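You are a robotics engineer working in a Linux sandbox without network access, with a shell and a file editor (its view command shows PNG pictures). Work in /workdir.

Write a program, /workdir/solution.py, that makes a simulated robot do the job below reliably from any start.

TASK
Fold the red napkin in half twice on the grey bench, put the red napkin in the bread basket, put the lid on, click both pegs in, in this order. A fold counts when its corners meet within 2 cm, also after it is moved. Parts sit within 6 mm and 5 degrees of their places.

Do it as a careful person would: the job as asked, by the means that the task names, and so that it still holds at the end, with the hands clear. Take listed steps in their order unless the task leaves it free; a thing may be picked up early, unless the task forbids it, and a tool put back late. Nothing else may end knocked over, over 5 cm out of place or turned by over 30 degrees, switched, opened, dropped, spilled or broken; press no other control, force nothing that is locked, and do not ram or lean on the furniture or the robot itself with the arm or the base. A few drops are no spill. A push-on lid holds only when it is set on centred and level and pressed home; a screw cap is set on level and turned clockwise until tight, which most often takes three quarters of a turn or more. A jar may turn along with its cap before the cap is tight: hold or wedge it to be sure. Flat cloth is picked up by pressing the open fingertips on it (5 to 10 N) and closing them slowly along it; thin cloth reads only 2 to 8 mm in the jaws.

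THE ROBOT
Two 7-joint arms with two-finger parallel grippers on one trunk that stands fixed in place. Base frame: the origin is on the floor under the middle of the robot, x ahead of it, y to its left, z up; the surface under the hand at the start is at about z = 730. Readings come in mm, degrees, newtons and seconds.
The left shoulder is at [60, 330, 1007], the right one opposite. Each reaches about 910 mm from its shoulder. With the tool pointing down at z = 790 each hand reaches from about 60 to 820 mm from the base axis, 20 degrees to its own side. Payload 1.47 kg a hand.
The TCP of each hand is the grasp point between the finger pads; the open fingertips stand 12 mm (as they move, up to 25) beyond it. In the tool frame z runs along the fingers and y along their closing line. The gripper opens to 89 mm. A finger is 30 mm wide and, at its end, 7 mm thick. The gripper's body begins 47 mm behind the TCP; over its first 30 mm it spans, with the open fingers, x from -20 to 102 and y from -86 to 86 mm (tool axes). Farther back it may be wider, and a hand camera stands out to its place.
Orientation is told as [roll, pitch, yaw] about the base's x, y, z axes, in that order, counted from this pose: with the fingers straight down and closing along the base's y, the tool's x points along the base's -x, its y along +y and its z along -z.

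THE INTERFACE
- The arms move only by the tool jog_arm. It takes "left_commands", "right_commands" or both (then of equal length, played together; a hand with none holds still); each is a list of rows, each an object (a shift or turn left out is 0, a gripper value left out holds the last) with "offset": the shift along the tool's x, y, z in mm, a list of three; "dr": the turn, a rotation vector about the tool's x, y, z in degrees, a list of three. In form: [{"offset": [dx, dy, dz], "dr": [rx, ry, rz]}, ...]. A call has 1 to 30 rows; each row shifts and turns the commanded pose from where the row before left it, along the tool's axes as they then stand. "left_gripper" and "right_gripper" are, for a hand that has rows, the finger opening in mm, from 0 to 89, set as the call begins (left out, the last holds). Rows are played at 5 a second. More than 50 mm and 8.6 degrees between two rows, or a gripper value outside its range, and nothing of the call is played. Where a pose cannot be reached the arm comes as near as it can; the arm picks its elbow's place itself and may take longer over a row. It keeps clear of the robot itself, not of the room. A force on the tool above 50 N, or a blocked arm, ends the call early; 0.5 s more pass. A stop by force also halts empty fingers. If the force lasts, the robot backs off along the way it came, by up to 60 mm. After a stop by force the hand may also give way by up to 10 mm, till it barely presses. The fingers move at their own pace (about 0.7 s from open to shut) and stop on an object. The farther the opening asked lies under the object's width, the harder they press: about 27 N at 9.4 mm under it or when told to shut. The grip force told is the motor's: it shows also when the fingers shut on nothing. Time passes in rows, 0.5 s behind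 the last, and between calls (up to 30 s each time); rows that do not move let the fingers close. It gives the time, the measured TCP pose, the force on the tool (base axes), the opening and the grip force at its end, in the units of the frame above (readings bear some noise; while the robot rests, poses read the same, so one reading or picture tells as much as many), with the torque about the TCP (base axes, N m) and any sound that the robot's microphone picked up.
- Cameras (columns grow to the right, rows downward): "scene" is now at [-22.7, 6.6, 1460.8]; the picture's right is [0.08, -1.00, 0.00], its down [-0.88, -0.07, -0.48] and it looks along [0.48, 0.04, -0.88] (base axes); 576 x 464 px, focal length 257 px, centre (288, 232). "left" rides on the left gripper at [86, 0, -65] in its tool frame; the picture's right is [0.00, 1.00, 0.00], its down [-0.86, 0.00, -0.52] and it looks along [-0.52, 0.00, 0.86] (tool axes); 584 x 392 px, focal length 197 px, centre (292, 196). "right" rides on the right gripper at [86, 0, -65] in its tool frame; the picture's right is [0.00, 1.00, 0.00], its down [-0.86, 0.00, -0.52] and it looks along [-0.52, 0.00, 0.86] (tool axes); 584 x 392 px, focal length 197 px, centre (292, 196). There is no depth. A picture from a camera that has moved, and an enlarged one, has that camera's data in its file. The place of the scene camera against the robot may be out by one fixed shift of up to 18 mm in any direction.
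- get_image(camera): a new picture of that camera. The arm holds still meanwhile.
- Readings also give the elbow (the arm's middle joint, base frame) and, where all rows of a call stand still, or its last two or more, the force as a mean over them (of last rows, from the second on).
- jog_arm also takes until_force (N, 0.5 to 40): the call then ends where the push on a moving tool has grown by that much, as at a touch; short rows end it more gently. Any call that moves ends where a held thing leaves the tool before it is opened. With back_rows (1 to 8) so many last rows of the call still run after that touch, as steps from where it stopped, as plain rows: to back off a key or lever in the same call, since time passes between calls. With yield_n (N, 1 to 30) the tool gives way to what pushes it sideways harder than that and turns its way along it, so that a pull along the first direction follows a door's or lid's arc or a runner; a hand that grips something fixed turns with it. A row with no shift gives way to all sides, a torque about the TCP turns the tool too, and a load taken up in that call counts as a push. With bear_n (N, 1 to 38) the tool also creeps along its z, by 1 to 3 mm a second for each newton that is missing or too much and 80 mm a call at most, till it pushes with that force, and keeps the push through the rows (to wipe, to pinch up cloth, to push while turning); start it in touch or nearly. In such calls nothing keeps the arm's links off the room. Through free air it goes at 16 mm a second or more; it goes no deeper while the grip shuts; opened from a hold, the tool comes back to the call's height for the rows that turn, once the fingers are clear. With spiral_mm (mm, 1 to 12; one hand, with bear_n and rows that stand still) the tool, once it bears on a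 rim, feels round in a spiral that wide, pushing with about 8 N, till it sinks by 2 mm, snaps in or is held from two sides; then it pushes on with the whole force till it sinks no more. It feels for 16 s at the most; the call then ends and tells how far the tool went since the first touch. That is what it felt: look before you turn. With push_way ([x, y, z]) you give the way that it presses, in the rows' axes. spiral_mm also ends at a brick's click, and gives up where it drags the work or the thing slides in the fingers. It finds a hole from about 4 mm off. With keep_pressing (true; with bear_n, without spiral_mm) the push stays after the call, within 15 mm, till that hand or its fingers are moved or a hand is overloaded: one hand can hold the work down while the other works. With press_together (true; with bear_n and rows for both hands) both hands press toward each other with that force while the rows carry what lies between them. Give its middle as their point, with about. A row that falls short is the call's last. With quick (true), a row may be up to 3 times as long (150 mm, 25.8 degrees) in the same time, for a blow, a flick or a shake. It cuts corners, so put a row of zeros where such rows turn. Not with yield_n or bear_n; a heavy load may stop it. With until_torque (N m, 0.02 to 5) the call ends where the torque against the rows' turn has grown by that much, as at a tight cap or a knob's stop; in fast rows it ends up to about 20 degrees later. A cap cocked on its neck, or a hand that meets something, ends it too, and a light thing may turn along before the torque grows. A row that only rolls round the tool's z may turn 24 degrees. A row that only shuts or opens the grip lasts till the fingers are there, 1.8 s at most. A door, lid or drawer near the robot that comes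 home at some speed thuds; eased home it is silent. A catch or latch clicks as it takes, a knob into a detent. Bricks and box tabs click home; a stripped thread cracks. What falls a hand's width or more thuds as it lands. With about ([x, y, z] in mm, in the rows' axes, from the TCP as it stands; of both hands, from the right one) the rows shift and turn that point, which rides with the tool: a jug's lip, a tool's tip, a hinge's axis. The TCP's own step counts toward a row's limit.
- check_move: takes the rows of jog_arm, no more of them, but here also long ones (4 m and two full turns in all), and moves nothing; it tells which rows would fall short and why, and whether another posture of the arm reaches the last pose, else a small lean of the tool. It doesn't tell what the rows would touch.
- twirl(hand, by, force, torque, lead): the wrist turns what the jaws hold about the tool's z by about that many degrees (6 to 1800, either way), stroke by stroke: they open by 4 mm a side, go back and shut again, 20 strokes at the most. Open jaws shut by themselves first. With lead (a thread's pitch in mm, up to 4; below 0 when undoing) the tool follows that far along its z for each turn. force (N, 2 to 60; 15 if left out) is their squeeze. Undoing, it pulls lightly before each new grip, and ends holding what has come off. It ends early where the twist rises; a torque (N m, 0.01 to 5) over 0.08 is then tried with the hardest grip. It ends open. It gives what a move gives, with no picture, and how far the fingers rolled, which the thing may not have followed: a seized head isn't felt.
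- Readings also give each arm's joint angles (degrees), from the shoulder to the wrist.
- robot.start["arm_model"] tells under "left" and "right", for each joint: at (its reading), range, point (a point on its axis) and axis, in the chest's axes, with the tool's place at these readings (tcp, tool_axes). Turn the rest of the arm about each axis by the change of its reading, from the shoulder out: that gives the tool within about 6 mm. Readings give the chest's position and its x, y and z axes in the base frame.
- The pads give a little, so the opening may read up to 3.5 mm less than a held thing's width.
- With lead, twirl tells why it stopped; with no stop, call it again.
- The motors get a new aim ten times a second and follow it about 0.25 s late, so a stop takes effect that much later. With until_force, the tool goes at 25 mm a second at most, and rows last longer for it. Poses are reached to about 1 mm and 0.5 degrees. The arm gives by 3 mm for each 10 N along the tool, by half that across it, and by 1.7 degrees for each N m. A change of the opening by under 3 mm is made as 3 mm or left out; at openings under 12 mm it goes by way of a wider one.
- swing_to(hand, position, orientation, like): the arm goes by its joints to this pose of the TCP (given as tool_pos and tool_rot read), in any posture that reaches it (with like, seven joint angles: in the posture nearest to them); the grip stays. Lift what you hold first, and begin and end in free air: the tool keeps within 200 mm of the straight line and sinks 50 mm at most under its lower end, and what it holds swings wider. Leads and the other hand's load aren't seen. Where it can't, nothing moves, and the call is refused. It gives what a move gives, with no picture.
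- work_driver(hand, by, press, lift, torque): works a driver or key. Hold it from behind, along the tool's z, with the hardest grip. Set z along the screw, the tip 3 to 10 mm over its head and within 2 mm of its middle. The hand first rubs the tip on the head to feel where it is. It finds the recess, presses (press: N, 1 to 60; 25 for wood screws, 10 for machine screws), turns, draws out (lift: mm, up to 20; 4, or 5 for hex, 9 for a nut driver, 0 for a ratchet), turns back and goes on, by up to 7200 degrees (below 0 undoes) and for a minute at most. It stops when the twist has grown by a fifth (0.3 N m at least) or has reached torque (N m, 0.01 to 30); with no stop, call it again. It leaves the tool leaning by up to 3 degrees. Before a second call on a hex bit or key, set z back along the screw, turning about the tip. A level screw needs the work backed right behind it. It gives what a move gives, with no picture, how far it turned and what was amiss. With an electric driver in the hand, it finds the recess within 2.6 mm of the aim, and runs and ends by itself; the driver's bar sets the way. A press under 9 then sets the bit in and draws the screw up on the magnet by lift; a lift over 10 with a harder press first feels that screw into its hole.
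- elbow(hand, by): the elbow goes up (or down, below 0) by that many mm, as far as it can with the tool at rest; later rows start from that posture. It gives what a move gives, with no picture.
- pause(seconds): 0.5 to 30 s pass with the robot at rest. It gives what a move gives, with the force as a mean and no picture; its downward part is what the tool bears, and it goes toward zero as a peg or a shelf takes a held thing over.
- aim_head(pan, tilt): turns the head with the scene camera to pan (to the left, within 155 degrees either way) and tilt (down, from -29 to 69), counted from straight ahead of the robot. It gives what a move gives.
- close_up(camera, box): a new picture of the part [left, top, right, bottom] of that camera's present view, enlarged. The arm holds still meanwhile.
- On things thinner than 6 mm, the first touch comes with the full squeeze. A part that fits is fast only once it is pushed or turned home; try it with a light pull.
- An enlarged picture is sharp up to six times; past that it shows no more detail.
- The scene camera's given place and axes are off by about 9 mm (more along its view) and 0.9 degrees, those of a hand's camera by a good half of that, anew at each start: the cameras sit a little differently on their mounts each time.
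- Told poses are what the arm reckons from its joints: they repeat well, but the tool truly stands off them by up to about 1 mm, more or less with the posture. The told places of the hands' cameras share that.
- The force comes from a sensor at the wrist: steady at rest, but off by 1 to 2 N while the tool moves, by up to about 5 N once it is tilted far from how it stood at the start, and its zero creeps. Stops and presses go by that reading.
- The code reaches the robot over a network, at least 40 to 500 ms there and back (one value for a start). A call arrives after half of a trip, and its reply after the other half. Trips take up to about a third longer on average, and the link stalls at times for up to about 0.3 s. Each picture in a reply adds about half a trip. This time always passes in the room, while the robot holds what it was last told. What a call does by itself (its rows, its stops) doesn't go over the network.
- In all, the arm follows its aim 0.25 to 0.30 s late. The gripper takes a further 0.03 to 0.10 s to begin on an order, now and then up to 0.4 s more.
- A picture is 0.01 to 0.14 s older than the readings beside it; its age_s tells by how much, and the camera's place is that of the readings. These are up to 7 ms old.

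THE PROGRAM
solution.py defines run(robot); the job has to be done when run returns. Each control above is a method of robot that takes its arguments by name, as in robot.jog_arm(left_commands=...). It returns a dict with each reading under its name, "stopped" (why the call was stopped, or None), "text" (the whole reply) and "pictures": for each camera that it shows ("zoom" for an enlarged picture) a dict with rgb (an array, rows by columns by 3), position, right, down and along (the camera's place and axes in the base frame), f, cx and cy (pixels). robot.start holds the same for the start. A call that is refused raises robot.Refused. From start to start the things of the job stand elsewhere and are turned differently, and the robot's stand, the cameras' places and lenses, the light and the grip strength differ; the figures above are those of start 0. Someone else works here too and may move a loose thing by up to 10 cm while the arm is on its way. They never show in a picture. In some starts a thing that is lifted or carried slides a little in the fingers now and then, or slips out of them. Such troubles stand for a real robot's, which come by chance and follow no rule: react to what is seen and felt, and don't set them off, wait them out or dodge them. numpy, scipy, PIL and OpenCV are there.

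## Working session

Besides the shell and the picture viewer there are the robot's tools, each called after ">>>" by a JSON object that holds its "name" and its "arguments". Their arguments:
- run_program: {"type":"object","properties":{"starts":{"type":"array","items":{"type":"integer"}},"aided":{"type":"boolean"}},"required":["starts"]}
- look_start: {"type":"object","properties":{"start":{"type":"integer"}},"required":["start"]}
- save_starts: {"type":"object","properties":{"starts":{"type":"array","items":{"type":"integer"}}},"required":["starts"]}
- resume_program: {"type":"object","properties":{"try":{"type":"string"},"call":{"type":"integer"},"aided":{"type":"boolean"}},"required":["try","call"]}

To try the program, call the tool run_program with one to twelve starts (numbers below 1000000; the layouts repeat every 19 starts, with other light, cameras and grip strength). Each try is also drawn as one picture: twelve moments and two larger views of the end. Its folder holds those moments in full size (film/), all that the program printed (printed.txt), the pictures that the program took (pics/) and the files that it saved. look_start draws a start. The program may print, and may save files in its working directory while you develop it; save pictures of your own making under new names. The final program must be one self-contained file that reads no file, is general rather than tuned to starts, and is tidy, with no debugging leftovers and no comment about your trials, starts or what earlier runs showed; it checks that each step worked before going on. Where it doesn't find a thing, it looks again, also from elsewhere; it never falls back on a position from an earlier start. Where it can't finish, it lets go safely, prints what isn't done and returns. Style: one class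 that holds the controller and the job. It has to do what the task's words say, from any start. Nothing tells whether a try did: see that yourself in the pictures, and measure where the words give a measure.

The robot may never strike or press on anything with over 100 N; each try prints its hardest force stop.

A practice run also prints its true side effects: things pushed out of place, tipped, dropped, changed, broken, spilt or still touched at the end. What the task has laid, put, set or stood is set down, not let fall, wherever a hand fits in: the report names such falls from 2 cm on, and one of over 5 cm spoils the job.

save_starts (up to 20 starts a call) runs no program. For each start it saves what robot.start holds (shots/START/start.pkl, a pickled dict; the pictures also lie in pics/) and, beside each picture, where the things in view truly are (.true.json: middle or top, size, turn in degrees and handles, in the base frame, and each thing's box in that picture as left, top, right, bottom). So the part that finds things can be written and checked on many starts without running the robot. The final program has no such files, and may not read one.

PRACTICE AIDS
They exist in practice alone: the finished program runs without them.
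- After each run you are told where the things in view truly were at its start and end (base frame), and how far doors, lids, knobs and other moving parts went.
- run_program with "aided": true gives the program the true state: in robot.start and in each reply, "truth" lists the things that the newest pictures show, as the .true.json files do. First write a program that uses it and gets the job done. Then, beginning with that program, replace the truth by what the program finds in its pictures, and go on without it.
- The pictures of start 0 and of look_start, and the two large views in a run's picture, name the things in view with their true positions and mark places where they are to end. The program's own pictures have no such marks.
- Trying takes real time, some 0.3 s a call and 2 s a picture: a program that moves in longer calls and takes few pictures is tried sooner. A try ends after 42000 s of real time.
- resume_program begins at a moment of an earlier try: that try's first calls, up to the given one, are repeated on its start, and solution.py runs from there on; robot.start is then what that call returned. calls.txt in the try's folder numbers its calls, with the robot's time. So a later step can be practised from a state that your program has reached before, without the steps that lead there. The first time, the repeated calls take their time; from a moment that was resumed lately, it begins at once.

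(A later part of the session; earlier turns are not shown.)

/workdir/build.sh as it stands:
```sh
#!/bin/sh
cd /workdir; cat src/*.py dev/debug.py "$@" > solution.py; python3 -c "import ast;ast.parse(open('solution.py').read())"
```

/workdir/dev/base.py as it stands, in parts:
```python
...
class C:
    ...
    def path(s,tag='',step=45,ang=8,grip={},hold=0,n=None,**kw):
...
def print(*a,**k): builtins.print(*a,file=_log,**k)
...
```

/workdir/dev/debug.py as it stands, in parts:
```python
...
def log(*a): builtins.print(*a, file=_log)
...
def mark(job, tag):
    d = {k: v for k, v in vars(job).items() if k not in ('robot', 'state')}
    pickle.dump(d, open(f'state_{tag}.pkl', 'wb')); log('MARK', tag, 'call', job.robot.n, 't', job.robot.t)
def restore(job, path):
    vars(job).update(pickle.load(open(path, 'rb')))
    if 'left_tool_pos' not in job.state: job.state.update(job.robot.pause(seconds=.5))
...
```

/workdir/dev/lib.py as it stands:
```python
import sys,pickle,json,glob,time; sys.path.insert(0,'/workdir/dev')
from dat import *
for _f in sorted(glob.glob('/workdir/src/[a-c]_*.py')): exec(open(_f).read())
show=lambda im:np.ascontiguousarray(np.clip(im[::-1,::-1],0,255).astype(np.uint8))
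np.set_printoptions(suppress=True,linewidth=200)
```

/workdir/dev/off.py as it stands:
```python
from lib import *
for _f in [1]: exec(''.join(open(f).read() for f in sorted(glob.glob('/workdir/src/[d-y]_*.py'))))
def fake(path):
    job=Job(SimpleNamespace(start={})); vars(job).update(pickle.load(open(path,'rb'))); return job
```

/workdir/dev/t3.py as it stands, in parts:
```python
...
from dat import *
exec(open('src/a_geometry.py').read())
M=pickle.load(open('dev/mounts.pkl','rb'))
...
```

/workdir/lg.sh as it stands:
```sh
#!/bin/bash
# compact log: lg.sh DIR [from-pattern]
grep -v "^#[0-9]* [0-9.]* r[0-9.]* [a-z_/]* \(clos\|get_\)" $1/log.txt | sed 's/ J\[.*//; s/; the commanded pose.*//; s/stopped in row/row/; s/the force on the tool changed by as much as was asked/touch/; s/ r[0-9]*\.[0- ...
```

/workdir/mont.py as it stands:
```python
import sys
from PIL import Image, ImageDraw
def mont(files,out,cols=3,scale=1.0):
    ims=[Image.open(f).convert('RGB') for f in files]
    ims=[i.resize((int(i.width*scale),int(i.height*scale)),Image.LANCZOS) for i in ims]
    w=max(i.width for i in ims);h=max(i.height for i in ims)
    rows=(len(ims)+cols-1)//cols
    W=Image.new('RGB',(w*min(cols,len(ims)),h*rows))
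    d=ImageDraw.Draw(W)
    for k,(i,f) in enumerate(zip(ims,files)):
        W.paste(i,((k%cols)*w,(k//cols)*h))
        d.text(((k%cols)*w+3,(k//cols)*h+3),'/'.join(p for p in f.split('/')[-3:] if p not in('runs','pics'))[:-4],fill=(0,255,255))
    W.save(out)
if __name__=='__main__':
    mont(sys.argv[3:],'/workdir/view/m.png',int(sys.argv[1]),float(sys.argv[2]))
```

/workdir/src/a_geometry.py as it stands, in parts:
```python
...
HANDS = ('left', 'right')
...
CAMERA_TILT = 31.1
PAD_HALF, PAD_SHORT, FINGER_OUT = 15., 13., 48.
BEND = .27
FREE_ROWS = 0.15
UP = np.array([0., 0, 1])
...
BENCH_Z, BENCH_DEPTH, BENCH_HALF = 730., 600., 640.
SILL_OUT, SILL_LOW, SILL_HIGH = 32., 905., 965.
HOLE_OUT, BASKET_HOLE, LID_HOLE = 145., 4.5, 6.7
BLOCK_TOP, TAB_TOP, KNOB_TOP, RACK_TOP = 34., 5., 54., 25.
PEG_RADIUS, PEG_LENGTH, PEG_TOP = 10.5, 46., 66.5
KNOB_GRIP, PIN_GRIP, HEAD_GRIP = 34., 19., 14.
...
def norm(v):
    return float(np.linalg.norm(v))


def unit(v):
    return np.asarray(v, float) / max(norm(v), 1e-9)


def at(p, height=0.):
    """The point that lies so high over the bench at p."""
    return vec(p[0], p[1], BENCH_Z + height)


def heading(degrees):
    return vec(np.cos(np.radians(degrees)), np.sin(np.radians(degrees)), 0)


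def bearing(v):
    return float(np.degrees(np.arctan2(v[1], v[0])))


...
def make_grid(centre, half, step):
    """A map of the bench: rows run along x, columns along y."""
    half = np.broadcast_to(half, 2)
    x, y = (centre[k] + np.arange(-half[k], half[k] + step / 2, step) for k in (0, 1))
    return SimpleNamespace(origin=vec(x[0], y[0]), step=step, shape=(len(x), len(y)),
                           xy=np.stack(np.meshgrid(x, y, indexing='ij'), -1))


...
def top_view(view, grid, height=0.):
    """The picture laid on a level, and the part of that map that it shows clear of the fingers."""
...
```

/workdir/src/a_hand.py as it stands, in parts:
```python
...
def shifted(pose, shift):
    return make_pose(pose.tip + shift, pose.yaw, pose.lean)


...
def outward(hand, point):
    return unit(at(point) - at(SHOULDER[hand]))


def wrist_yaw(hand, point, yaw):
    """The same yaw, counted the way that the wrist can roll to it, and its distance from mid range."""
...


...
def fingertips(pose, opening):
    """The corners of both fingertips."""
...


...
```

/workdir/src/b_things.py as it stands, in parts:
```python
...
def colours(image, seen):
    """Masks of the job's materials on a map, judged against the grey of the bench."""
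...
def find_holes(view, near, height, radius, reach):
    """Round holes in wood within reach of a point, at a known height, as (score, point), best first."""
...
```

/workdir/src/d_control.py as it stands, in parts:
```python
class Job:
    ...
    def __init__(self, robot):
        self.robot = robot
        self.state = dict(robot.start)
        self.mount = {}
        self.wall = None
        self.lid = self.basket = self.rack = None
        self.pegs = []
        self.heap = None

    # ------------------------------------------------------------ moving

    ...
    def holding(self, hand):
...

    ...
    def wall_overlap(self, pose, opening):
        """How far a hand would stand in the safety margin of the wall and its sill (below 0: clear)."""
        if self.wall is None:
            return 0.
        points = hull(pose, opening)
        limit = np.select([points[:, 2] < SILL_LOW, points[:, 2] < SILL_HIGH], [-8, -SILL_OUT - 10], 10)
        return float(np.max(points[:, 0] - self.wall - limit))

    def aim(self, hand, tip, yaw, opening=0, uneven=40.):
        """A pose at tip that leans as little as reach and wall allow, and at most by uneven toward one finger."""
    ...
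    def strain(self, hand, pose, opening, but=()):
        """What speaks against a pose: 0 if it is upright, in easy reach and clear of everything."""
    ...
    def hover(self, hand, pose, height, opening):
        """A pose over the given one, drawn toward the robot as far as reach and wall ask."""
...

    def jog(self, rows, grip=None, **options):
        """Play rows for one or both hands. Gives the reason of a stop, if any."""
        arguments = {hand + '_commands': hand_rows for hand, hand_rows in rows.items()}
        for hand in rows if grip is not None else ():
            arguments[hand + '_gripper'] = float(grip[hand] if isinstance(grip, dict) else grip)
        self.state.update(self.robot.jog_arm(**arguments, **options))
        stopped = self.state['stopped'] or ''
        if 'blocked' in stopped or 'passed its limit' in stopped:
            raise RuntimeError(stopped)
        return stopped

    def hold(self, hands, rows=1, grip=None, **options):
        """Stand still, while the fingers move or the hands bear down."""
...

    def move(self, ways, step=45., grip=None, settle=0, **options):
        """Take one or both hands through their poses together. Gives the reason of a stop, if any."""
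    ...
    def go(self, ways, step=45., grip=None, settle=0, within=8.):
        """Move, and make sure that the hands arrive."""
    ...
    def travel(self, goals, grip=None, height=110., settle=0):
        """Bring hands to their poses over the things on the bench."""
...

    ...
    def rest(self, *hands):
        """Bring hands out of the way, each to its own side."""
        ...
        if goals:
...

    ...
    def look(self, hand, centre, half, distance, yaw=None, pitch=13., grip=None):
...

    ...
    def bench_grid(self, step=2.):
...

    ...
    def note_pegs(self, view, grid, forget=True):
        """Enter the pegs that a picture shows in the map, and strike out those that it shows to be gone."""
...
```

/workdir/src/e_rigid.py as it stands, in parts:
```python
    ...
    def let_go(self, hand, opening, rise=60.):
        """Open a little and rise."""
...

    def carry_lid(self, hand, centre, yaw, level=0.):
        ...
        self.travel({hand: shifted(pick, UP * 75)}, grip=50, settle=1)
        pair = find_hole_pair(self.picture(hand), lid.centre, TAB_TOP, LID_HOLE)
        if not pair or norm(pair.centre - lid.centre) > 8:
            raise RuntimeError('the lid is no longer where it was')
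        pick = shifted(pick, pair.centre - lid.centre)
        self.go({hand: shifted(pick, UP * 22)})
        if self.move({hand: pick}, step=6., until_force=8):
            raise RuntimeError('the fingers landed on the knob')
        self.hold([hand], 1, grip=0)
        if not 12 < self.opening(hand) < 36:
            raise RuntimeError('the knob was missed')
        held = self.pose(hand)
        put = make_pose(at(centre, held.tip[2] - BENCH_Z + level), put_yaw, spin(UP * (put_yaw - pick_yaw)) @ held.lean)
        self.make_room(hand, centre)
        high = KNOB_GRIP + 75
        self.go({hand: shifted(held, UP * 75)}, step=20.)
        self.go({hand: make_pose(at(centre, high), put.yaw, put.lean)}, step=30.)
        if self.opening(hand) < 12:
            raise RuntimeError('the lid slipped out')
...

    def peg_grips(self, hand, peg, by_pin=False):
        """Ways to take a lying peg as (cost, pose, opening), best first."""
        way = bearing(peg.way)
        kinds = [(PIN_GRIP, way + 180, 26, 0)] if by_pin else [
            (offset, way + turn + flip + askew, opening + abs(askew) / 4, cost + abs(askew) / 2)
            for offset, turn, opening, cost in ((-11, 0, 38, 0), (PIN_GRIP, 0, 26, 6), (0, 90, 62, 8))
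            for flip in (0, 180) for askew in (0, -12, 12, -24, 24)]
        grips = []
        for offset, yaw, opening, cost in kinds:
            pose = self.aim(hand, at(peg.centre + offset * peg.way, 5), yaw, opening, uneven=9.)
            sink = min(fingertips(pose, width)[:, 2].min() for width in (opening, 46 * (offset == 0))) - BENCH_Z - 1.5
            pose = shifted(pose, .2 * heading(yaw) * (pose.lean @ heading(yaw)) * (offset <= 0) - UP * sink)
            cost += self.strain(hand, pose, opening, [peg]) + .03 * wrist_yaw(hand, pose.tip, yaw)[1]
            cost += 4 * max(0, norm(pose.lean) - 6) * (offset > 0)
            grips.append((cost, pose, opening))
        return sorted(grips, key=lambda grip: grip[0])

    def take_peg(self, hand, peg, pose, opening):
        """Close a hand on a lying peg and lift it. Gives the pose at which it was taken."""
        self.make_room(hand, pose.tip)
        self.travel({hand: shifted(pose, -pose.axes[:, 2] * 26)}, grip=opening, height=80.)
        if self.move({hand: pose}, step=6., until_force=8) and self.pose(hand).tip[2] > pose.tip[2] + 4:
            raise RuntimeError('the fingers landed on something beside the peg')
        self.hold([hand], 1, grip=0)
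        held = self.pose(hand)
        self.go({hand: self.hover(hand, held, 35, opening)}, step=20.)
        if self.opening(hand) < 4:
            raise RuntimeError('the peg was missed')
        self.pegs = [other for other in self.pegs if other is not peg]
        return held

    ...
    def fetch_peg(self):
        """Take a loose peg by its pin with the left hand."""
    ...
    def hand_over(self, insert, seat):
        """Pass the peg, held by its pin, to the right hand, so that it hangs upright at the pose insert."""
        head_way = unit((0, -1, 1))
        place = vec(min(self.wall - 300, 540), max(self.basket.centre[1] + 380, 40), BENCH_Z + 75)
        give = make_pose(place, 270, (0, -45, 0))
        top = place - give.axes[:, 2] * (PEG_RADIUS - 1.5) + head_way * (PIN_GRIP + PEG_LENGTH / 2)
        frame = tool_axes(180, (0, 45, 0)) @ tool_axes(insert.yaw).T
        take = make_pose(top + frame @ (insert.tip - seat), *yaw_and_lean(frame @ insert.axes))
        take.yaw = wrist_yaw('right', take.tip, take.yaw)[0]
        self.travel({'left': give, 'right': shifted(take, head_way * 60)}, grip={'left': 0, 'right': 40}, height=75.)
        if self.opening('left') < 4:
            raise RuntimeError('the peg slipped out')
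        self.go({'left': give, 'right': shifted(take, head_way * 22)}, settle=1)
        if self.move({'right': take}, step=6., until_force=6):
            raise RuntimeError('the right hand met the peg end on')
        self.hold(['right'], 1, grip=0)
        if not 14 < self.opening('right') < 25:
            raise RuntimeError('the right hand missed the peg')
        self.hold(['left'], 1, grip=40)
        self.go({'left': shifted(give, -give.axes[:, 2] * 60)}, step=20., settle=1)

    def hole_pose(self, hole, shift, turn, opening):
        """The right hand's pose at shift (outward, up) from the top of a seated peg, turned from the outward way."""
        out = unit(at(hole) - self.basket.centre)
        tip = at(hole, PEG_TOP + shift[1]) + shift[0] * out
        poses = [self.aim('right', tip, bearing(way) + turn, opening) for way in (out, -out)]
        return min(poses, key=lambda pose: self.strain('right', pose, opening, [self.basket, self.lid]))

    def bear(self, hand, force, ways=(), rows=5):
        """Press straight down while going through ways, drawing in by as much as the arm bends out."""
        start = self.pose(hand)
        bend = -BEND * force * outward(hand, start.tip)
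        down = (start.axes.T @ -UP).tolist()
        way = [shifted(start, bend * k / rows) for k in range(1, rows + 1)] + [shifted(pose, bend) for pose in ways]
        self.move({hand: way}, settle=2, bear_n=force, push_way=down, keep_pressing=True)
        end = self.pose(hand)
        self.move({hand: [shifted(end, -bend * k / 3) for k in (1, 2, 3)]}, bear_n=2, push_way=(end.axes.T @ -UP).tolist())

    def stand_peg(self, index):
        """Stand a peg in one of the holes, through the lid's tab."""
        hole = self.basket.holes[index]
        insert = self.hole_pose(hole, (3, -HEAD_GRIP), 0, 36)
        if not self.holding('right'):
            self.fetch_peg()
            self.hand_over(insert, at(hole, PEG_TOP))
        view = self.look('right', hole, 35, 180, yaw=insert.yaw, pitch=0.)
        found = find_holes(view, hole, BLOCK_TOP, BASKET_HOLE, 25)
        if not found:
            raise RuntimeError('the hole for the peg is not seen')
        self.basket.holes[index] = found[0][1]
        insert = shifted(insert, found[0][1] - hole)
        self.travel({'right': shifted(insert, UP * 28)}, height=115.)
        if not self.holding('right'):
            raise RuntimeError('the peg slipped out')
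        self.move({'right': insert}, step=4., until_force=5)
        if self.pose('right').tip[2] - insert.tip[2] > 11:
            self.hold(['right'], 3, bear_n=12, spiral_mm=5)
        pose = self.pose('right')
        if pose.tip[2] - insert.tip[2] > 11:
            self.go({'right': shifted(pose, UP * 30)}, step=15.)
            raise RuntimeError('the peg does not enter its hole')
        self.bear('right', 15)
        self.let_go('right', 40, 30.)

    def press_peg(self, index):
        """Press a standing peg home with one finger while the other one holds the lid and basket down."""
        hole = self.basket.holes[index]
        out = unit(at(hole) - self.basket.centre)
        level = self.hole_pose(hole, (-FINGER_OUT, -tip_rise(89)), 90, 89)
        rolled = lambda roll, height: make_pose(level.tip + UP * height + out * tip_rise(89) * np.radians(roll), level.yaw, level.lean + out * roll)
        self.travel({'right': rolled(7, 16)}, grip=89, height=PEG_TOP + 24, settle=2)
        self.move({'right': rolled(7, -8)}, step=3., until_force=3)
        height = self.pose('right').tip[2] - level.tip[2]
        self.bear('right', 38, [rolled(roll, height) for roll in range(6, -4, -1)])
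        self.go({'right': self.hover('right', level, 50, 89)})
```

```bash
cd /workdir; ./lg.sh runs/037_start26 300
```

```text
[ 495.9 -424. 764. ]
[('basket', [569.0, -302.0, 757.0], 0, -31.0), ('id peg', [495.0, -424.0, 802.0], 1, 123.0)] [ 493.7 -426.1 810.8]
#2 204.7 main right=3 r [ 492.6 -428.3 803.6] y-121 F[-0.4, 0.2, 0.0] o20.5/28
[('basket', [569.0, -302.0, 757.0], 0, -31.0), ('id peg', [494.0, -427.0, 795.0], 1, 123.0)] [ 492.6 -428.3 803.6]
#4 206.1 main right=3 r [ 492.6 -429.2 797.4] y-121 F[-0.3, 0.2, -0.1] o20.5/27
[('basket', [569.0, -302.0, 757.0], 0, -31.0), ('id peg', [494.0, -428.0, 789.0], 1, 123.0)] [ 492.6 -429.2 797.4]
#6 207.6 main right=3 r [ 492.7 -429.3 797.5] y-121 F[-0.3, 0.3, -0.2] o20.5/28
[('basket', [569.0, -302.0, 757.0], 0, -31.0), ('id peg', [494.0, -428.0, 789.0], 1, 123.0)] [ 492.7 -429.3 797.5]
#8 209.0 main right=3 r [ 493.1 -428. 794.9] y-121 F[-0.5, -0.5, 0.7] o20.9/28
[('basket', [570.0, -302.0, 757.0], 0, -31.0), ('id peg', [494.0, -426.0, 786.0], 2, 123.0)] [ 493.1 -428. 794.9]
#10 210.5 main right=3 r [ 493.1 -428.8 793.7] y-121 l[-0. 1.] F[-0.9, 0.8, 4.5] o20.9/28
[('basket', [570.0, -302.0, 757.0], 0, -31.0), ('id peg', [494.0, -427.0, 785.0], 2, 123.0)] [ 493.1 -428.8 793.7]
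#12 211.9 main right=3 r [ 492.9 -428.1 790.4] y-121 F[-1.1, 2.4, 4.5] o20.9/28
[('basket', [570.0, -302.0, 757.0], 0, -31.0), ('id peg', [494.0, -426.0, 782.0], 2, 123.0)] [ 492.9 -428.1 790.4]
#14 213.3 main right=3 r [ 492.8 -428.4 790.2] y-122 F[-2.2, 3.5, 7.8] o20.9/28
[('basket', [570.0, -302.0, 757.0], 0, -31.0), ('id peg', [494.0, -426.0, 782.0], 2, 123.0)] [ 492.8 -428.4 790.2]
```

```bash
cd /workdir; cat dev/r1.py | head -50; python3 - <<'E'
p='src/e_rigid.py'; s=open(p).read()
a=s.index('    def bear(self')
s=s[:a]+'''    def stand_peg(self, index):
        """Stand a peg in one of the holes, through the lid's tab."""
        if not self.holding('right'):
            self.fetch_peg()
            hole = self.basket.holes[index]
            self.hand_over(self.hole_pose(hole, 3, -HEAD_GRIP, 40), at(hole, PEG_TOP))
        insert = self.hole_pose(self.basket.holes[index], 3, -HEAD_GRIP, 40)
        view = self.look('right', self.basket.holes[index], 35, 180, yaw=insert.yaw, pitch=0.)
        found = find_holes(view, self.basket.holes[index], BLOCK_TOP, BASKET_HOLE, 25)
        if not found:
            raise RuntimeError('the hole for the peg is not seen')
        insert = shifted(insert, found[0][1] - self.basket.holes[index])
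        self.basket.holes[index] = found[0][1]
        self.travel({'right': shifted(insert, UP * 30)}, height=110., settle=1)
        if not self.holding('right'):
            raise RuntimeError('the peg slipped out')
        self.move({'right': shifted(insert, UP * 2)}, step=4., until_force=10)
        if self.pose('right').tip[2] - insert.tip[2] > 11:
            self.hold(['right'], 3, bear_n=10, spiral_mm=5)
        pose = self.pose('right')
        if pose.tip[2] - insert.tip[2] > 11:
            self.go({'right': shifted(pose, UP * 30)}, step=15.)
            raise RuntimeError('the peg does not enter its hole')
        self.let_go('right', 40, 38.)

    def press_peg(self, index):
        """Click a standing peg home with closed fingers.

        A slow push would tip the basket, so the pushes are short, each a little deeper than the last.
        """
        pose = self.hole_pose(self.basket.holes[index], 0, 0, 0)
        inward = -outward('right', pose.tip)
        self.hold(['right'], 1, grip=0)
        self.travel({'right': shifted(pose, UP * 18)}, height=PEG_TOP + 24, settle=1)
        for depth in (14, 21, 25, 29, 33, 37, 37, 0):
            if not self.move({'right': shifted(pose, -UP * 4)}, step=3., until_force=2):
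                break
            top = self.pose('right')
            if top.tip[2] - pose.tip[2] < (4 if self.snaps > index else 1.5):
                self.go({'right': self.hover('right', pose, 50, 0)})
                return
            if depth:
                self.move({'right': shifted(top, 2 * inward - 2.5 * UP)}, settle=1)
                top = self.pose('right')
                self.move({'right': [shifted(top, depth * (BEND * inward - UP)), shifted(top, 2.5 * UP - 2 * inward),
                                     shifted(top, 12 * UP - 2 * inward)]}, limit=True)
        raise RuntimeError('the peg does not click in')

    def peg_stands(self, index):
        """Whether a peg's head shows over one of the holes."""
        top = at(self.basket.holes[index], PEG_TOP + 4)
        grid = make_grid(top, 40, .7)
        head = colours(*top_view(self.look('right', top, 50, 200, pitch=0.), grid, PEG_TOP + 4)).peg
        return head[np.linalg.norm(grid.xy - top[:2], axis=-1) < 12].mean() > .35

    def click_peg(self, index, again):
        if not (again and not self.holding('right') and self.peg_stands(index)):
            self.stand_peg(index)
        self.press_peg(index)
'''
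a=s.index('    def hole_pose'); b=s.index('    def stand_peg')
s=s[:a]+'''    def hole_pose(self, hole, outside, height, opening):
        """The right hand's pose so far outside and over the top of a seated peg, closing along the lid's rim."""
        out = unit(at(hole) - self.basket.centre)
        poses = [self.aim('right', at(hole, PEG_TOP + height) + outside * out, bearing(way), opening) for way in (out, -out)]
        return min(poses, key=lambda pose: self.strain('right', pose, opening, [self.basket, self.lid]))

'''+s[b:]
a=s.index('    def peg_grips'); b=s.index('    def take_peg')
s=s[:a]+'''    def peg_grips(self, hand, peg, by_pin=False):
        """Ways to take a lying peg as (cost, pose, opening), best first: across its head, or else by its ends."""
        kinds = [(offset, askew, 38 + abs(askew) / 4, abs(offset + 11) + abs(askew) / 2)
                 for offset in (-19, -11, -3, 3) for askew in (0, -12, 12)]
        kinds += [(0, 90 + askew, 58, 25 + abs(askew)) for askew in (0, -6, 6)]
        kinds = [(offset, turn + flip, opening, cost) for offset, turn, opening, cost in kinds for flip in (0, 180)]
        grips = []
        for offset, turn, opening, cost in [(PIN_GRIP, 180, 26, 0)] if by_pin else kinds:
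            yaw = bearing(peg.way) + turn
            pose = self.aim(hand, at(peg.centre + offset * peg.way, 5), yaw, opening, uneven=7.)
            sink = min(fingertips(pose, width)[:, 2].min() for width in (opening, opening - 14)) - BENCH_Z - 1.5
            pose = shifted(pose, -UP * sink)
            cost += self.strain(hand, pose, opening, [peg]) + .03 * wrist_yaw(hand, pose.tip, yaw)[1]
            grips.append((cost + by_pin * 2 * norm(pose.lean), pose, opening))
        return sorted(grips, key=lambda grip: grip[0])

'''+s[b:]
s=s.replace("""        self.hold([hand], 1, grip=0)
        held = self.pose(hand)
        self.go({hand: self.hover(hand, held, 35""","""        self.hold([hand], 1, grip=max(0, opening - 17) * (opening > 50))
        held = self.pose(hand)
        self.go({hand: self.hover(hand, held, 35""")
s=s.replace("if self.opening(hand) < 4:","if not self.holding(hand):").replace("if self.opening('left') < 4:","if not self.holding('left'):")
open(p,'w').write(s)
p='src/a_geometry.py'; s=open(p).read()
s=s.replace('PAD_HALF, PAD_SHORT, FINGER_OUT = 15., 13., 48.\nBEND = .27','PAD_HALF, PAD_SHORT = 15., 13.\nBEND = .45')
open(p,'w').write(s)
p='src/d_control.py'; s=open(p).read()
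s=s.replace("[-8, -SILL_OUT - 10], 10)\n","[-8, -SILL_OUT - 9], 10)\n        limit[:8] += 4\n")
s=s.replace("def jog(self, rows, grip=None, **options):\n        \"\"\"Play rows for one or both hands. Gives the reason of a stop, if any.\"\"\"","def jog(self, rows, grip=None, limit=False, **options):\n        \"\"\"Play rows for one or both hands. Gives the reason of a stop; one by overload counts as a fault, unless limit.\"\"\"")
s=s.replace("""        if 'blocked' in stopped or 'passed its limit' in stopped:""","""        self.snaps += any(line.startswith('heard') and 'snap' in line for line in self.state['text'].splitlines())
        if not limit and ('blocked' in stopped or 'passed its limit' in stopped):""")
s=s.replace("        self.heap = None\n","        self.heap = None\n        self.snaps = 0\n")
open(p,'w').write(s)
E
cat > dev/r4.py <<'E'
def main(job):
    restore(job, '../028_start26/state_d.pkl')
    for k in (0, 1):
        for n in range(3):
            try:
                job.click_peg(k, n > 0); mark(job, 'h%d' % k); log(job.peg_stands(k), job.peg_stands(1 - k)); break
            except RuntimeError as e:
                log('RETRY', e); job.rest(*HANDS); job.pegs = []
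                for y in (400, 100): job.note_pegs(job.look('left', at((560, y)), 400, 480), job.bench_grid(), False)
    job.rest(*HANDS)
E
./build.sh dev/r4.py; python3 - <<'E'
import sys; sys.path.insert(0,'/workdir/dev')
from off import *
job=fake('/workdir/runs/028_start26/state_d.pkl')
for peg in job.pegs:
    t=time.time()
    for c,p,o in job.peg_grips('left',peg)[:3]: print(round(c),p.tip.round(),round(p.yaw),p.lean.round(),o)
    print(time.time()-t)
E
```

```text
def dump_napkin(job):
    c = at(job.heap.mean(0), 8)
    job.make_room('right', c)
    p = job.aim('right', c, 180, 85)
    job.travel({'right': shifted(p, UP * 60)}, grip=85)
    job.move({'right': shifted(p, -UP * 15)}, step=10, until_force=8)
    job.hold(['right'], 1, grip=0)
    job.go({'right': [job.aim('right', at(c, 330), 180), make_pose((150, -60, 1060), 240)]}, within=60)
    job.go({'right': make_pose((120, -60, 900), 240)}, within=60)
    job.hold(['right'], 3, grip=80)
    job.heap = None
    job.rest('right')
def main(job):
    job.calibrate(); log(job.mount)
    for h in HANDS: job.straighten(h)
    job.survey(); log(job.wall, job.lid, job.basket, job.rack, job.pegs)
    job.locate('right', job.basket); job.locate('left', job.lid)
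    dump_napkin(job); mark(job, 'a')
    for peg in list(job.pegs):
        if peg.centre[0] < job.wall - 200 and peg.centre[1] < 300:
            peg = job.examine(peg); log(peg)
            spot = job.free_spot(['left'], 55, lambda xy: np.maximum(0, 400 - xy[:, 1]) * 5 + np.linalg.norm(xy - peg.centre[:2], axis=1), [peg]); log('spot', spot)
            job.move_peg(peg, spot)
    mark(job, 'b')
    spot = job.free_spot(HANDS, 175, lambda xy: np.hypot(xy[:, 0] - 450, xy[:, 1]), [job.lid], edge=140, back=180); log('spot', spot)
    log('early', job.carry_lid('left', spot, job.basket.yaw))
    job.locate('right', job.basket); mark(job, 'c')
    log('early', job.carry_lid('right', job.basket.centre, job.basket.yaw, BLOCK_TOP))
    job.look('right', at(job.basket.centre, 40), 195, 390)
    for hole in job.basket.holes: job.look('right', hole, 40, 200, pitch=0.)
    mark(job, 'd')
    peg = job.examine(job.pegs[0]); log(peg)
    cost, pose, op = job.peg_grips(peg, True)[0]; log('cost', cost)
    if cost > 12:
        job.move_peg(peg, job.free_spot(['left'], 70, lambda xy: np.hypot(xy[:, 0] - 450, xy[:, 1] - 100), [peg]))
        peg = job.examine(job.pegs[-1]); log(peg)
        cost, pose, op = job.peg_grips(peg, True)[0]; log('cost', cost)
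    job.take_peg(peg, pose, op); mark(job, 'e')
    hole = job.basket.holes[0]; out = unit(at(hole) - job.basket.centre)
    yaw = min((bearing(out), bearing(-out)), key=lambda y: wrist_yaw('right', hole, y)[1])
    seat = at(hole, BLOCK_TOP + TAB_TOP + 24)
    insert = job.aim('right', seat - UP * HEAD_GRIP + out * 3, yaw, 30)
    job.hand_over(insert, seat)
    job.picture('left', job.pose('right').tip, 50); job.picture('right', job.pose('right').tip, 50)
    mark(job, 'f')
    job.rest('left')
    job.travel({'right': shifted(insert, UP * 32)}, height=140, settle=1)
    job.picture('right', hole, 50); mark(job, 'g')
    job.move({'right': shifted(insert, -UP * 3)}, step=4, until_force=6)
    job.picture('right', hole, 50)
44 [792. 421. 742.] 195 [37.  3.  0.] 58
50 [792. 421. 742.] 189 [38.  1.  0.] 58
50 [792. 421. 742.] 201 [37.  7.  0.] 58
0.686089277267456
2 [611. 465. 731.] 248 [0. 0. 0.] 38.0
4 [611. 465. 731.] 68 [0. 0. 0.] 38.0
7 [611. 465. 731.] 236 [0. 0. 0.] 41.0
0.044637203216552734
```

```bash
cd /workdir; python3 - <<'E'
p='src/e_rigid.py'; s=open(p).read()
s=s.replace("""            pose = self.aim(hand, at(peg.centre + offset * peg.way, 5), yaw, opening, uneven=7.)
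            sink""","""            tip = at(peg.centre + offset * peg.way, 5)
            pitch = self.aim(hand, tip, yaw, opening, uneven=7.).lean @ heading(yaw)
            pose = self.aim(hand, tip + .18 * pitch * heading(yaw), yaw, opening, uneven=7.)
            sink""")
open(p,'w').write(s)
E
./build.sh dev/r4.py; python3 - <<'E'
import sys; sys.path.insert(0,'/workdir/dev')
from off import *
job=fake('/workdir/runs/028_start26/state_d.pkl')
for peg in job.pegs[:1]:
    t=time.time()
    for c,p,o in job.peg_grips('left',peg)[:6]: print(round(c),p.tip.round(),round(p.yaw),p.lean.round(),o)
    print(time.time()-t)
E
```

```text
45 [798. 423. 743.] 195 [39.  3.  0.] 58
51 [798. 423. 743.] 201 [39.  7.  0.] 58
51 [798. 422. 742.] 189 [40.  1.  0.] 58
62 [795. 422. 738.] 21 [20.  1.  0.] 58
111 [795. 408. 737.] 105 [ 11. -12.   0.] 38.0
111 [795. 408. 737.] 285 [ 11. -12.   0.] 38.0
1.2904479503631592
```

>>> {"name": "resume_program", "arguments": {"try": "028_start26", "call": 62, "aided": true}}

```text
start 26: the program ran to its end; ended at 303 s after 84 calls; force stops 2, the hardest at 50 N; side effects: bread napkin is still touched; picture: runs/038_start26/film.png
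truly, at the start (base frame, mm): red napkin middle [433.0, 115.0, 750.0], its own corners [[538.0, 172.0, 735.0], [468.0, 65.0, 731.0], [461.0, 59.0, 758.0], [303.0, 229.0, 731.0]], 31% lying open; grey bench top [525.0, 140.0, 730.0], turned -90.0 degrees; bread basket top [569.0, -302.0, 734.0], turned -31.0 degrees; bread basket middle [569.0, -302.0, 757.0], turned -31.0 degrees; woven basket lid middle [417.0, 485.0, 757.0], turned 6.0 degrees; red lid peg middle [606.0, 457.0, 740.0], turned 66.0 degrees; red lid peg middle [790.0, 425.0, 740.0], turned -79.0 degrees
truly, at the end (base frame, mm): red napkin middle [127.0, -56.0, 756.0], its own corners [[114.0, -67.0, 741.0], [187.0, 33.0, 666.0], [206.0, -73.0, 719.0], [76.0, -83.0, 745.0]], 23% lying open; grey bench top [525.0, 140.0, 730.0], turned -90.0 degrees; bread basket middle [571.0, -302.0, 757.0], turned -29.0 degrees; woven basket lid middle [572.0, -303.0, 792.0], turned -29.0 degrees; red lid peg middle [501.0, -429.0, 775.0], turned 137.0 degrees; red lid peg middle [722.0, 352.0, 753.0], turned -85.0 degrees
```

```bash
cd /workdir; ./lg.sh runs/038_start26 150 | grep -v "travel\|let_go" | sed 's/click_peg.//; s/stand_peg.//; s/fetch_peg.//'
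```

```text
#4 120.3 move_peg/take_peg left=5 until_force=8 l [610.4 466.6 731.3] y-114 F[0.2, -0.1, -0.1] o39.6/0
#5 121.6 move_peg/take_peg/hold left=1 leftG=0.0 l [610.3 466.4 731.3] y-114 F[0.1, 0.1, 0.2] o20.9/28
#6 122.8 move_peg/take_peg left=2 l [610.4 466.2 767. ] y-114 F[-0.1, 0.0, -0.3] o20.9/27
#9 132.1 move_peg/set_down left=4 until_force=3.0 l [529.4 232. 731.2] y45 F[-0.1, 0.1, 0.3] o20.9/28 > row 4 (left hand): touch
#17 150.3 take_peg left=5 until_force=8 l [553.1 250. 731.3] y-135 F[0.0, 0.1, 0.1] o26.3/0
#18 151.6 take_peg/hold left=1 leftG=0.0 l [553. 250. 731.3] y-135 F[0.0, 0.2, 0.1] o7.6/28
#19 152.8 take_peg left=2 l [552.8 248.9 766.7] y-135 F[0.0, -0.2, 0.2] o7.6/28
#21 157.7 hand_over left=2 right=2 l [523.1 79.9 805.5] y-90 l[ -0. -45.] F[2.5, 0.4, -0.7] o7.6/27 r [520.2 50. 846.5] y-180 l[-0
#22 159.2 hand_over right=4 until_force=6 r [520.2 65.8 831.9] y180 l[ 0. 45.] F[-0.7, 0.1, 0.1] o39.6/0
#23 160.5 hand_over/hold right=1 rightG=0.0 r [520.1 65.7 832. ] y180 l[ 0. 45.] F[-0.9, 0.2, 0.2] o20.9/28
#24 161.8 hand_over/hold left=1 leftG=40.0 l [523. 79.7 805.4] y-90 l[ -0. -45.] F[2.5, 0.5, -0.5] o39.2/0
#25 163.2 hand_over left=4 l [522.7 122.3 847.6] y-90 l[ -0. -45.] F[2.5, 0.4, 0.0] o39.6/0
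#30 174.3 right=8 until_force=10 r [ 494.2 -429.7 797.3] y-121 F[-0.3, -0.1, 0.4] o20.9/28 > row 7 (right hand): touch
#31 191.7 hold right=3 bear_n=10 spiral_mm=5 r [ 499. -432.1 787.6] y-121 l[0. 1.] F[1.2, 4.3, 7.1] o20.9/28 > the right tool went
#34 195.6 press_peg/hold right=1 rightG=0.0 r [ 496.1 -434.3 821.4] y-121 F[-0.2, 0.1, 0.1] o0.0/23
#36 198.9 press_peg right=8 until_force=2 r [ 495.8 -426.9 802.4] y-121 F[0.2, 0.2, 0.7] o0.0/22 > row 6 (right hand): touch
#37 200.0 press_peg right=2 r [ 495.1 -427. 802.3] y-121 l[ 1. -0.] F[0.4, 1.3, 5.3] o0.0/22
#38 201.4 press_peg right=3 r [ 495.1 -427.9 811.6] y-121 F[-0.1, 0.1, 0.4] o0.0/23
#39 203.1 press_peg right=7 until_force=2 r [ 495.5 -426.6 801.6] y-121 F[-0.2, 0.1, 0.4] o0.0/22 > row 6 (right hand): touch
#40 204.2 press_peg right=2 r [ 495.1 -426.6 801.5] y-121 F[0.9, 0.9, 3.1] o0.0/23
#41 205.5 press_peg right=3 r [ 495.1 -427. 810.9] y-121 F[-0.1, -0.1, 0.2] o0.0/23 > heard: snap
#42 207.6 press_peg right=7 until_force=2 r [ 495.5 -427.3 797. ] y-121 F[-0.6, -0.1, 0.4] o0.0/23 > row 7 (right hand): touch
#43 208.7 press_peg right=2 r [ 495. -426.8 846.6] y-121 F[-0.1, 0.0, 0.6] o0.0/23
MARK h0 call 43 t 208.7
True False
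RETRY row 14 (left hand): the force on the tool passed its limit at 50 N (the readings are from after the stop)
#62 252.6 move_peg/take_peg left=5 until_force=8 l [797. 424.4 742.7] y-168 l[40. 1.] F[-1.9, -1.6, 2.1] o58.3/0 > stops so far: 1
#63 255.0 move_peg/take_peg/hold left=1 leftG=41.0 l [797.7 424.1 743. ] y-168 l[40. 1.] F[-1.3, -2.1, 3.9] o46.8/17 > stops so far: 1, the 
#64 256.3 move_peg/take_peg left=3 l [766.9 424.4 776.1] y-168 l[40. 1.] F[-0.9, -1.7, 1.7] o46.8/17 > stops so far: 1, the hardes
RETRY the peg slipped out
RETRY row 15 (left hand): the force on the tool passed its limit at 50 N (the readings are from after the stop)
```

```bash
cd /workdir; sed -n '/^#31 /,/^#32 /p;/^#48 /,$p' runs/038_start26/log.txt | grep -v "clos camera\|stops so far" | cut -c1-170 | head -90;  python3 mont.py 3 0.8 $(ls runs/038_start26/pics/*zoom.png | sed -n 3p)
```

```text
#31 191.7 r93.4 main/click_peg/stand_peg/hold jog_ right=3 bear_n=10 spiral_mm=5
      r [ 499.  -432.1  787.6] y-121 l[0. 1.] F[1.2, 4.3, 7.1] o20.9/28 J[-51, 14, 38, 132, -12, 38, -64]
      > the right tool went since the first touch: [5.0, -2.6, -4.5]
#32 193.2 r6.3 click_peg/stand_peg/let_go/hold jog_ right=1 rightG=40.0
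#48 220.3 r13.2 fetch_peg/examine/look/travel jog_ left=12 leftG=40.0
      l [695.  333.6 850.5] y-90 l[-0.  0.] F[0.3, 0.2, 0.1] o39.6/0 J[-23, 42, 32, 79, -23, 66, 102]
#50 225.3 r22.3 fetch_peg/move_peg/take_peg/travel jog_ left=14 leftG=58.0
      l [775.7 425.1 792.7] y-169 l[41.  1.] F[-3.1, -2.6, 2.1] o58.3/0 J[-31, 46, 19, 97, -66, 0, 56]
      > stopped in row 14 (left hand): the force on the tool passed its limit at 50 N (the readings are from after the stop); the commanded pose is now the measured one
RETRY stopped in row 14 (left hand): the force on the tool passed its limit at 50 N (the readings are from after the stop); the commanded pose is now the measured one
#51 229.0 r17.7 main/rest/travel jog_ left=15 right=15
      l [ 400.9  438.6 1011.8] y-90 l[-0. -0.] F[-0.4, 0.0, -0.2] o58.3/0 J[-78, -37, 46, 127, 26, 82, 47]
      r [ 399.3 -439.5 1009.2] y90 l[0. 0.] F[-0.1, 0.6, 0.0] o0.0/23 J[-46, -26, 24, 129, 10, 76, 62]
#52 231.5 r9.7 main/look/travel jog_ left=9
      l [ 560.8  336.3 1103.2] y-90 l[-0. 13.] F[-1.0, 0.1, 0.3] o58.3/0 J[-108, -33, 88, 83, 20, 94, 73]
#54 234.6 r12.5 main/look/travel jog_ left=11
      l [ 538.6   48.4 1102. ] y-90 l[-0. 13.] F[-1.0, -0.1, 0.1] o58.3/0 J[-114, -47, 102, 46, 36, 115, 102]
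#56 238.0 r13.6 look/make_room/rest/travel jog_ left=12
      l [ 401.5  440.2 1010. ] y-90 l[0. 0.] F[0.0, -0.2, -0.4] o58.3/0 J[-67, -32, 39, 128, 20, 78, 53]
#57 241.5 r15.7 click_peg/peg_stands/look/travel jog_ right=14
      r [647.3 -91.8 911.2] y90 l[0. 0.] F[0.0, 0.6, 0.1] o0.0/23 J[-6, 41, 43, 73, -28, 76, 127]
#59 245.0 r15.4 fetch_peg/examine/look/travel jog_ left=12 leftG=40.0
      l [695.1 335.9 849.9] y-90 l[-0. -0.] F[0.1, 0.1, -0.2] o39.6/0 J[-33, 48, 49, 78, -36, 70, 108]
#61 250.8 r24.6 fetch_peg/move_peg/take_peg/travel jog_ left=14 leftG=58.0
      l [779.6 423.3 764.1] y-168 l[40.  1.] F[-1.0, -1.9, 1.8] o58.3/0 J[-44, 57, 39, 92, -90, 14, 66]
#62 252.6 r8.6 stand_peg/fetch_peg/move_peg/take_peg jog_ left=5 until_force=8
      l [797.  424.4 742.7] y-168 l[40.  1.] F[-1.9, -1.6, 2.1] o58.3/0 J[-42, 62, 38, 86, -91, 13, 66]
#63 255.0 r14.4 fetch_peg/move_peg/take_peg/hold jog_ left=1 leftG=41.0
      l [797.7 424.1 743. ] y-168 l[40.  1.] F[-1.3, -2.1, 3.9] o46.8/17 J[-42, 62, 38, 86, -91, 13, 66]
#64 256.3 r7.7 stand_peg/fetch_peg/move_peg/take_peg jog_ left=3
      l [766.9 424.4 776.1] y-168 l[40.  1.] F[-0.9, -1.7, 1.7] o46.8/17 J[-45, 53, 38, 95, -91, 12, 69]
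#65 259.3 r17.5 move_peg/make_room/rest/travel jog_ right=12
      r [ 398.5 -438.8 1010.7] y90 l[0. 0.] F[0.2, 0.5, 0.1] o0.0/22 J[-49, -27, 26, 129, 12, 76, 61]
#66 261.4 r12.2 stand_peg/fetch_peg/move_peg/travel jog_ left=17
      l [701.1 348.  776.5] y152 l[ 22. -14.] F[0.6, -1.0, 0.7] o40.0/0 J[-60, 60, 63, 104, -60, 33, 0]
      > stopped in row 7 (left hand): the held thing left the tool; the commanded pose is now the measured one
#67 264.2 r11.9 stand_peg/fetch_peg/move_peg/travel jog_ left=11
      l [596.5 222.1 757.5] y90 l[ -7. -40.] F[2.9, 0.4, -0.4] o40.0/0 J[-62, 83, 77, 100, -45, 62, -67]
RETRY the peg slipped out
#68 270.3 r24.4 main/rest/travel jog_ left=27
      l [ 399.4  440.1 1008.6] y-90 l[0. 0.] F[0.2, 0.0, -0.4] o40.0/0 J[-144, 35, 138, 128, -23, 80, 94]
#69 272.8 r11.0 main/look/travel jog_ left=9
      l [ 560.2  334.7 1103.4] y-90 l[ 0. 13.] F[-0.8, -0.3, -0.3] o40.0/0 J[-132, -8, 134, 84, -7, 90, 92]
#71 275.9 r18.2 main/look/travel jog_ left=11
      l [ 538.3   48.9 1102.1] y-90 l[ 0. 13.] F[-0.6, 0.1, 0.0] o40.0/0 J[-126, -32, 146, 49, 6, 108, 115]
#73 279.2 r14.8 look/make_room/rest/travel jog_ left=12
      l [ 398.5  439.7 1011.1] y-90 l[-0.  0.] F[0.0, -0.2, 0.2] o40.0/0 J[-135, 40, 133, 127, -28, 83, 99]
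#74 282.6 r16.9 click_peg/peg_stands/look/travel jog_ right=14
      r [646.5 -90.6 910.2] y90 l[0. 0.] F[0.0, 0.3, -0.4] o0.0/23 J[-7, 42, 45, 73, -29, 76, 127]
#76 286.1 r17.1 fetch_peg/examine/look/travel jog_ left=13 leftG=40.0
      l [695.1 264.5 850.3] y-90 l[ 0. -0.] F[0.0, -0.1, -0.3] o40.0/0 J[-142, -48, 131, 77, 37, 71, 77]
#78 290.2 r17.3 fetch_peg/move_peg/take_peg/travel jog_ left=15 leftG=38.0
      l [715.7 350.4 787.1] y-179 l[16.  0.] F[-3.3, -1.6, 1.4] o36.7/0 J[-151, -42, 144, 98, 40, 36, -26]
      > stopped in row 15 (left hand): the force on the tool passed its limit at 50 N (the readings are from after the stop); the commanded pose is now the measured one
RETRY stopped in row 15 (left hand): the force on the tool passed its limit at 50 N (the readings are from after the stop); the commanded pose is now the measured one
#79 293.9 r15.6 main/rest/travel jog_ left=15 right=15
      l [ 400.5  441.4 1011.8] y-90 l[-0. -0.] F[0.1, -0.1, -0.1] o36.7/0 J[-142, 35, 137, 127, -23, 81, 94]
      r [ 399.4 -439.8 1009.7] y90 l[0. 0.] F[0.0, 0.5, 0.2] o0.0/23 J[-50, -27, 26, 129, 12, 76, 60]
#80 296.4 r12.4 main/look/travel jog_ left=9
      l [ 560.4  334.8 1102.7] y-90 l[-0. 13.] F[-0.5, 0.0, 0.2] o36.7/0 J[-132, -9, 133, 84, -6, 90, 92]
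#82 299.5 r16.2 main/look/travel jog_ left=11
      l [ 538.6   48.8 1102.6] y-90 l[ 0. 13.] F[-1.0, -0.1, 0.2] o36.7/0 J[-126, -33, 146, 49, 6, 108, 115]
#84 302.8 r15.7 main/rest/travel jog_ left=12
      l [ 398.5  439.6 1009.6] y-90 l[-0. -0.] F[0.6, -0.4, 0.2] o36.7/0 J[-135, 40, 132, 127, -28, 83, 99]
```

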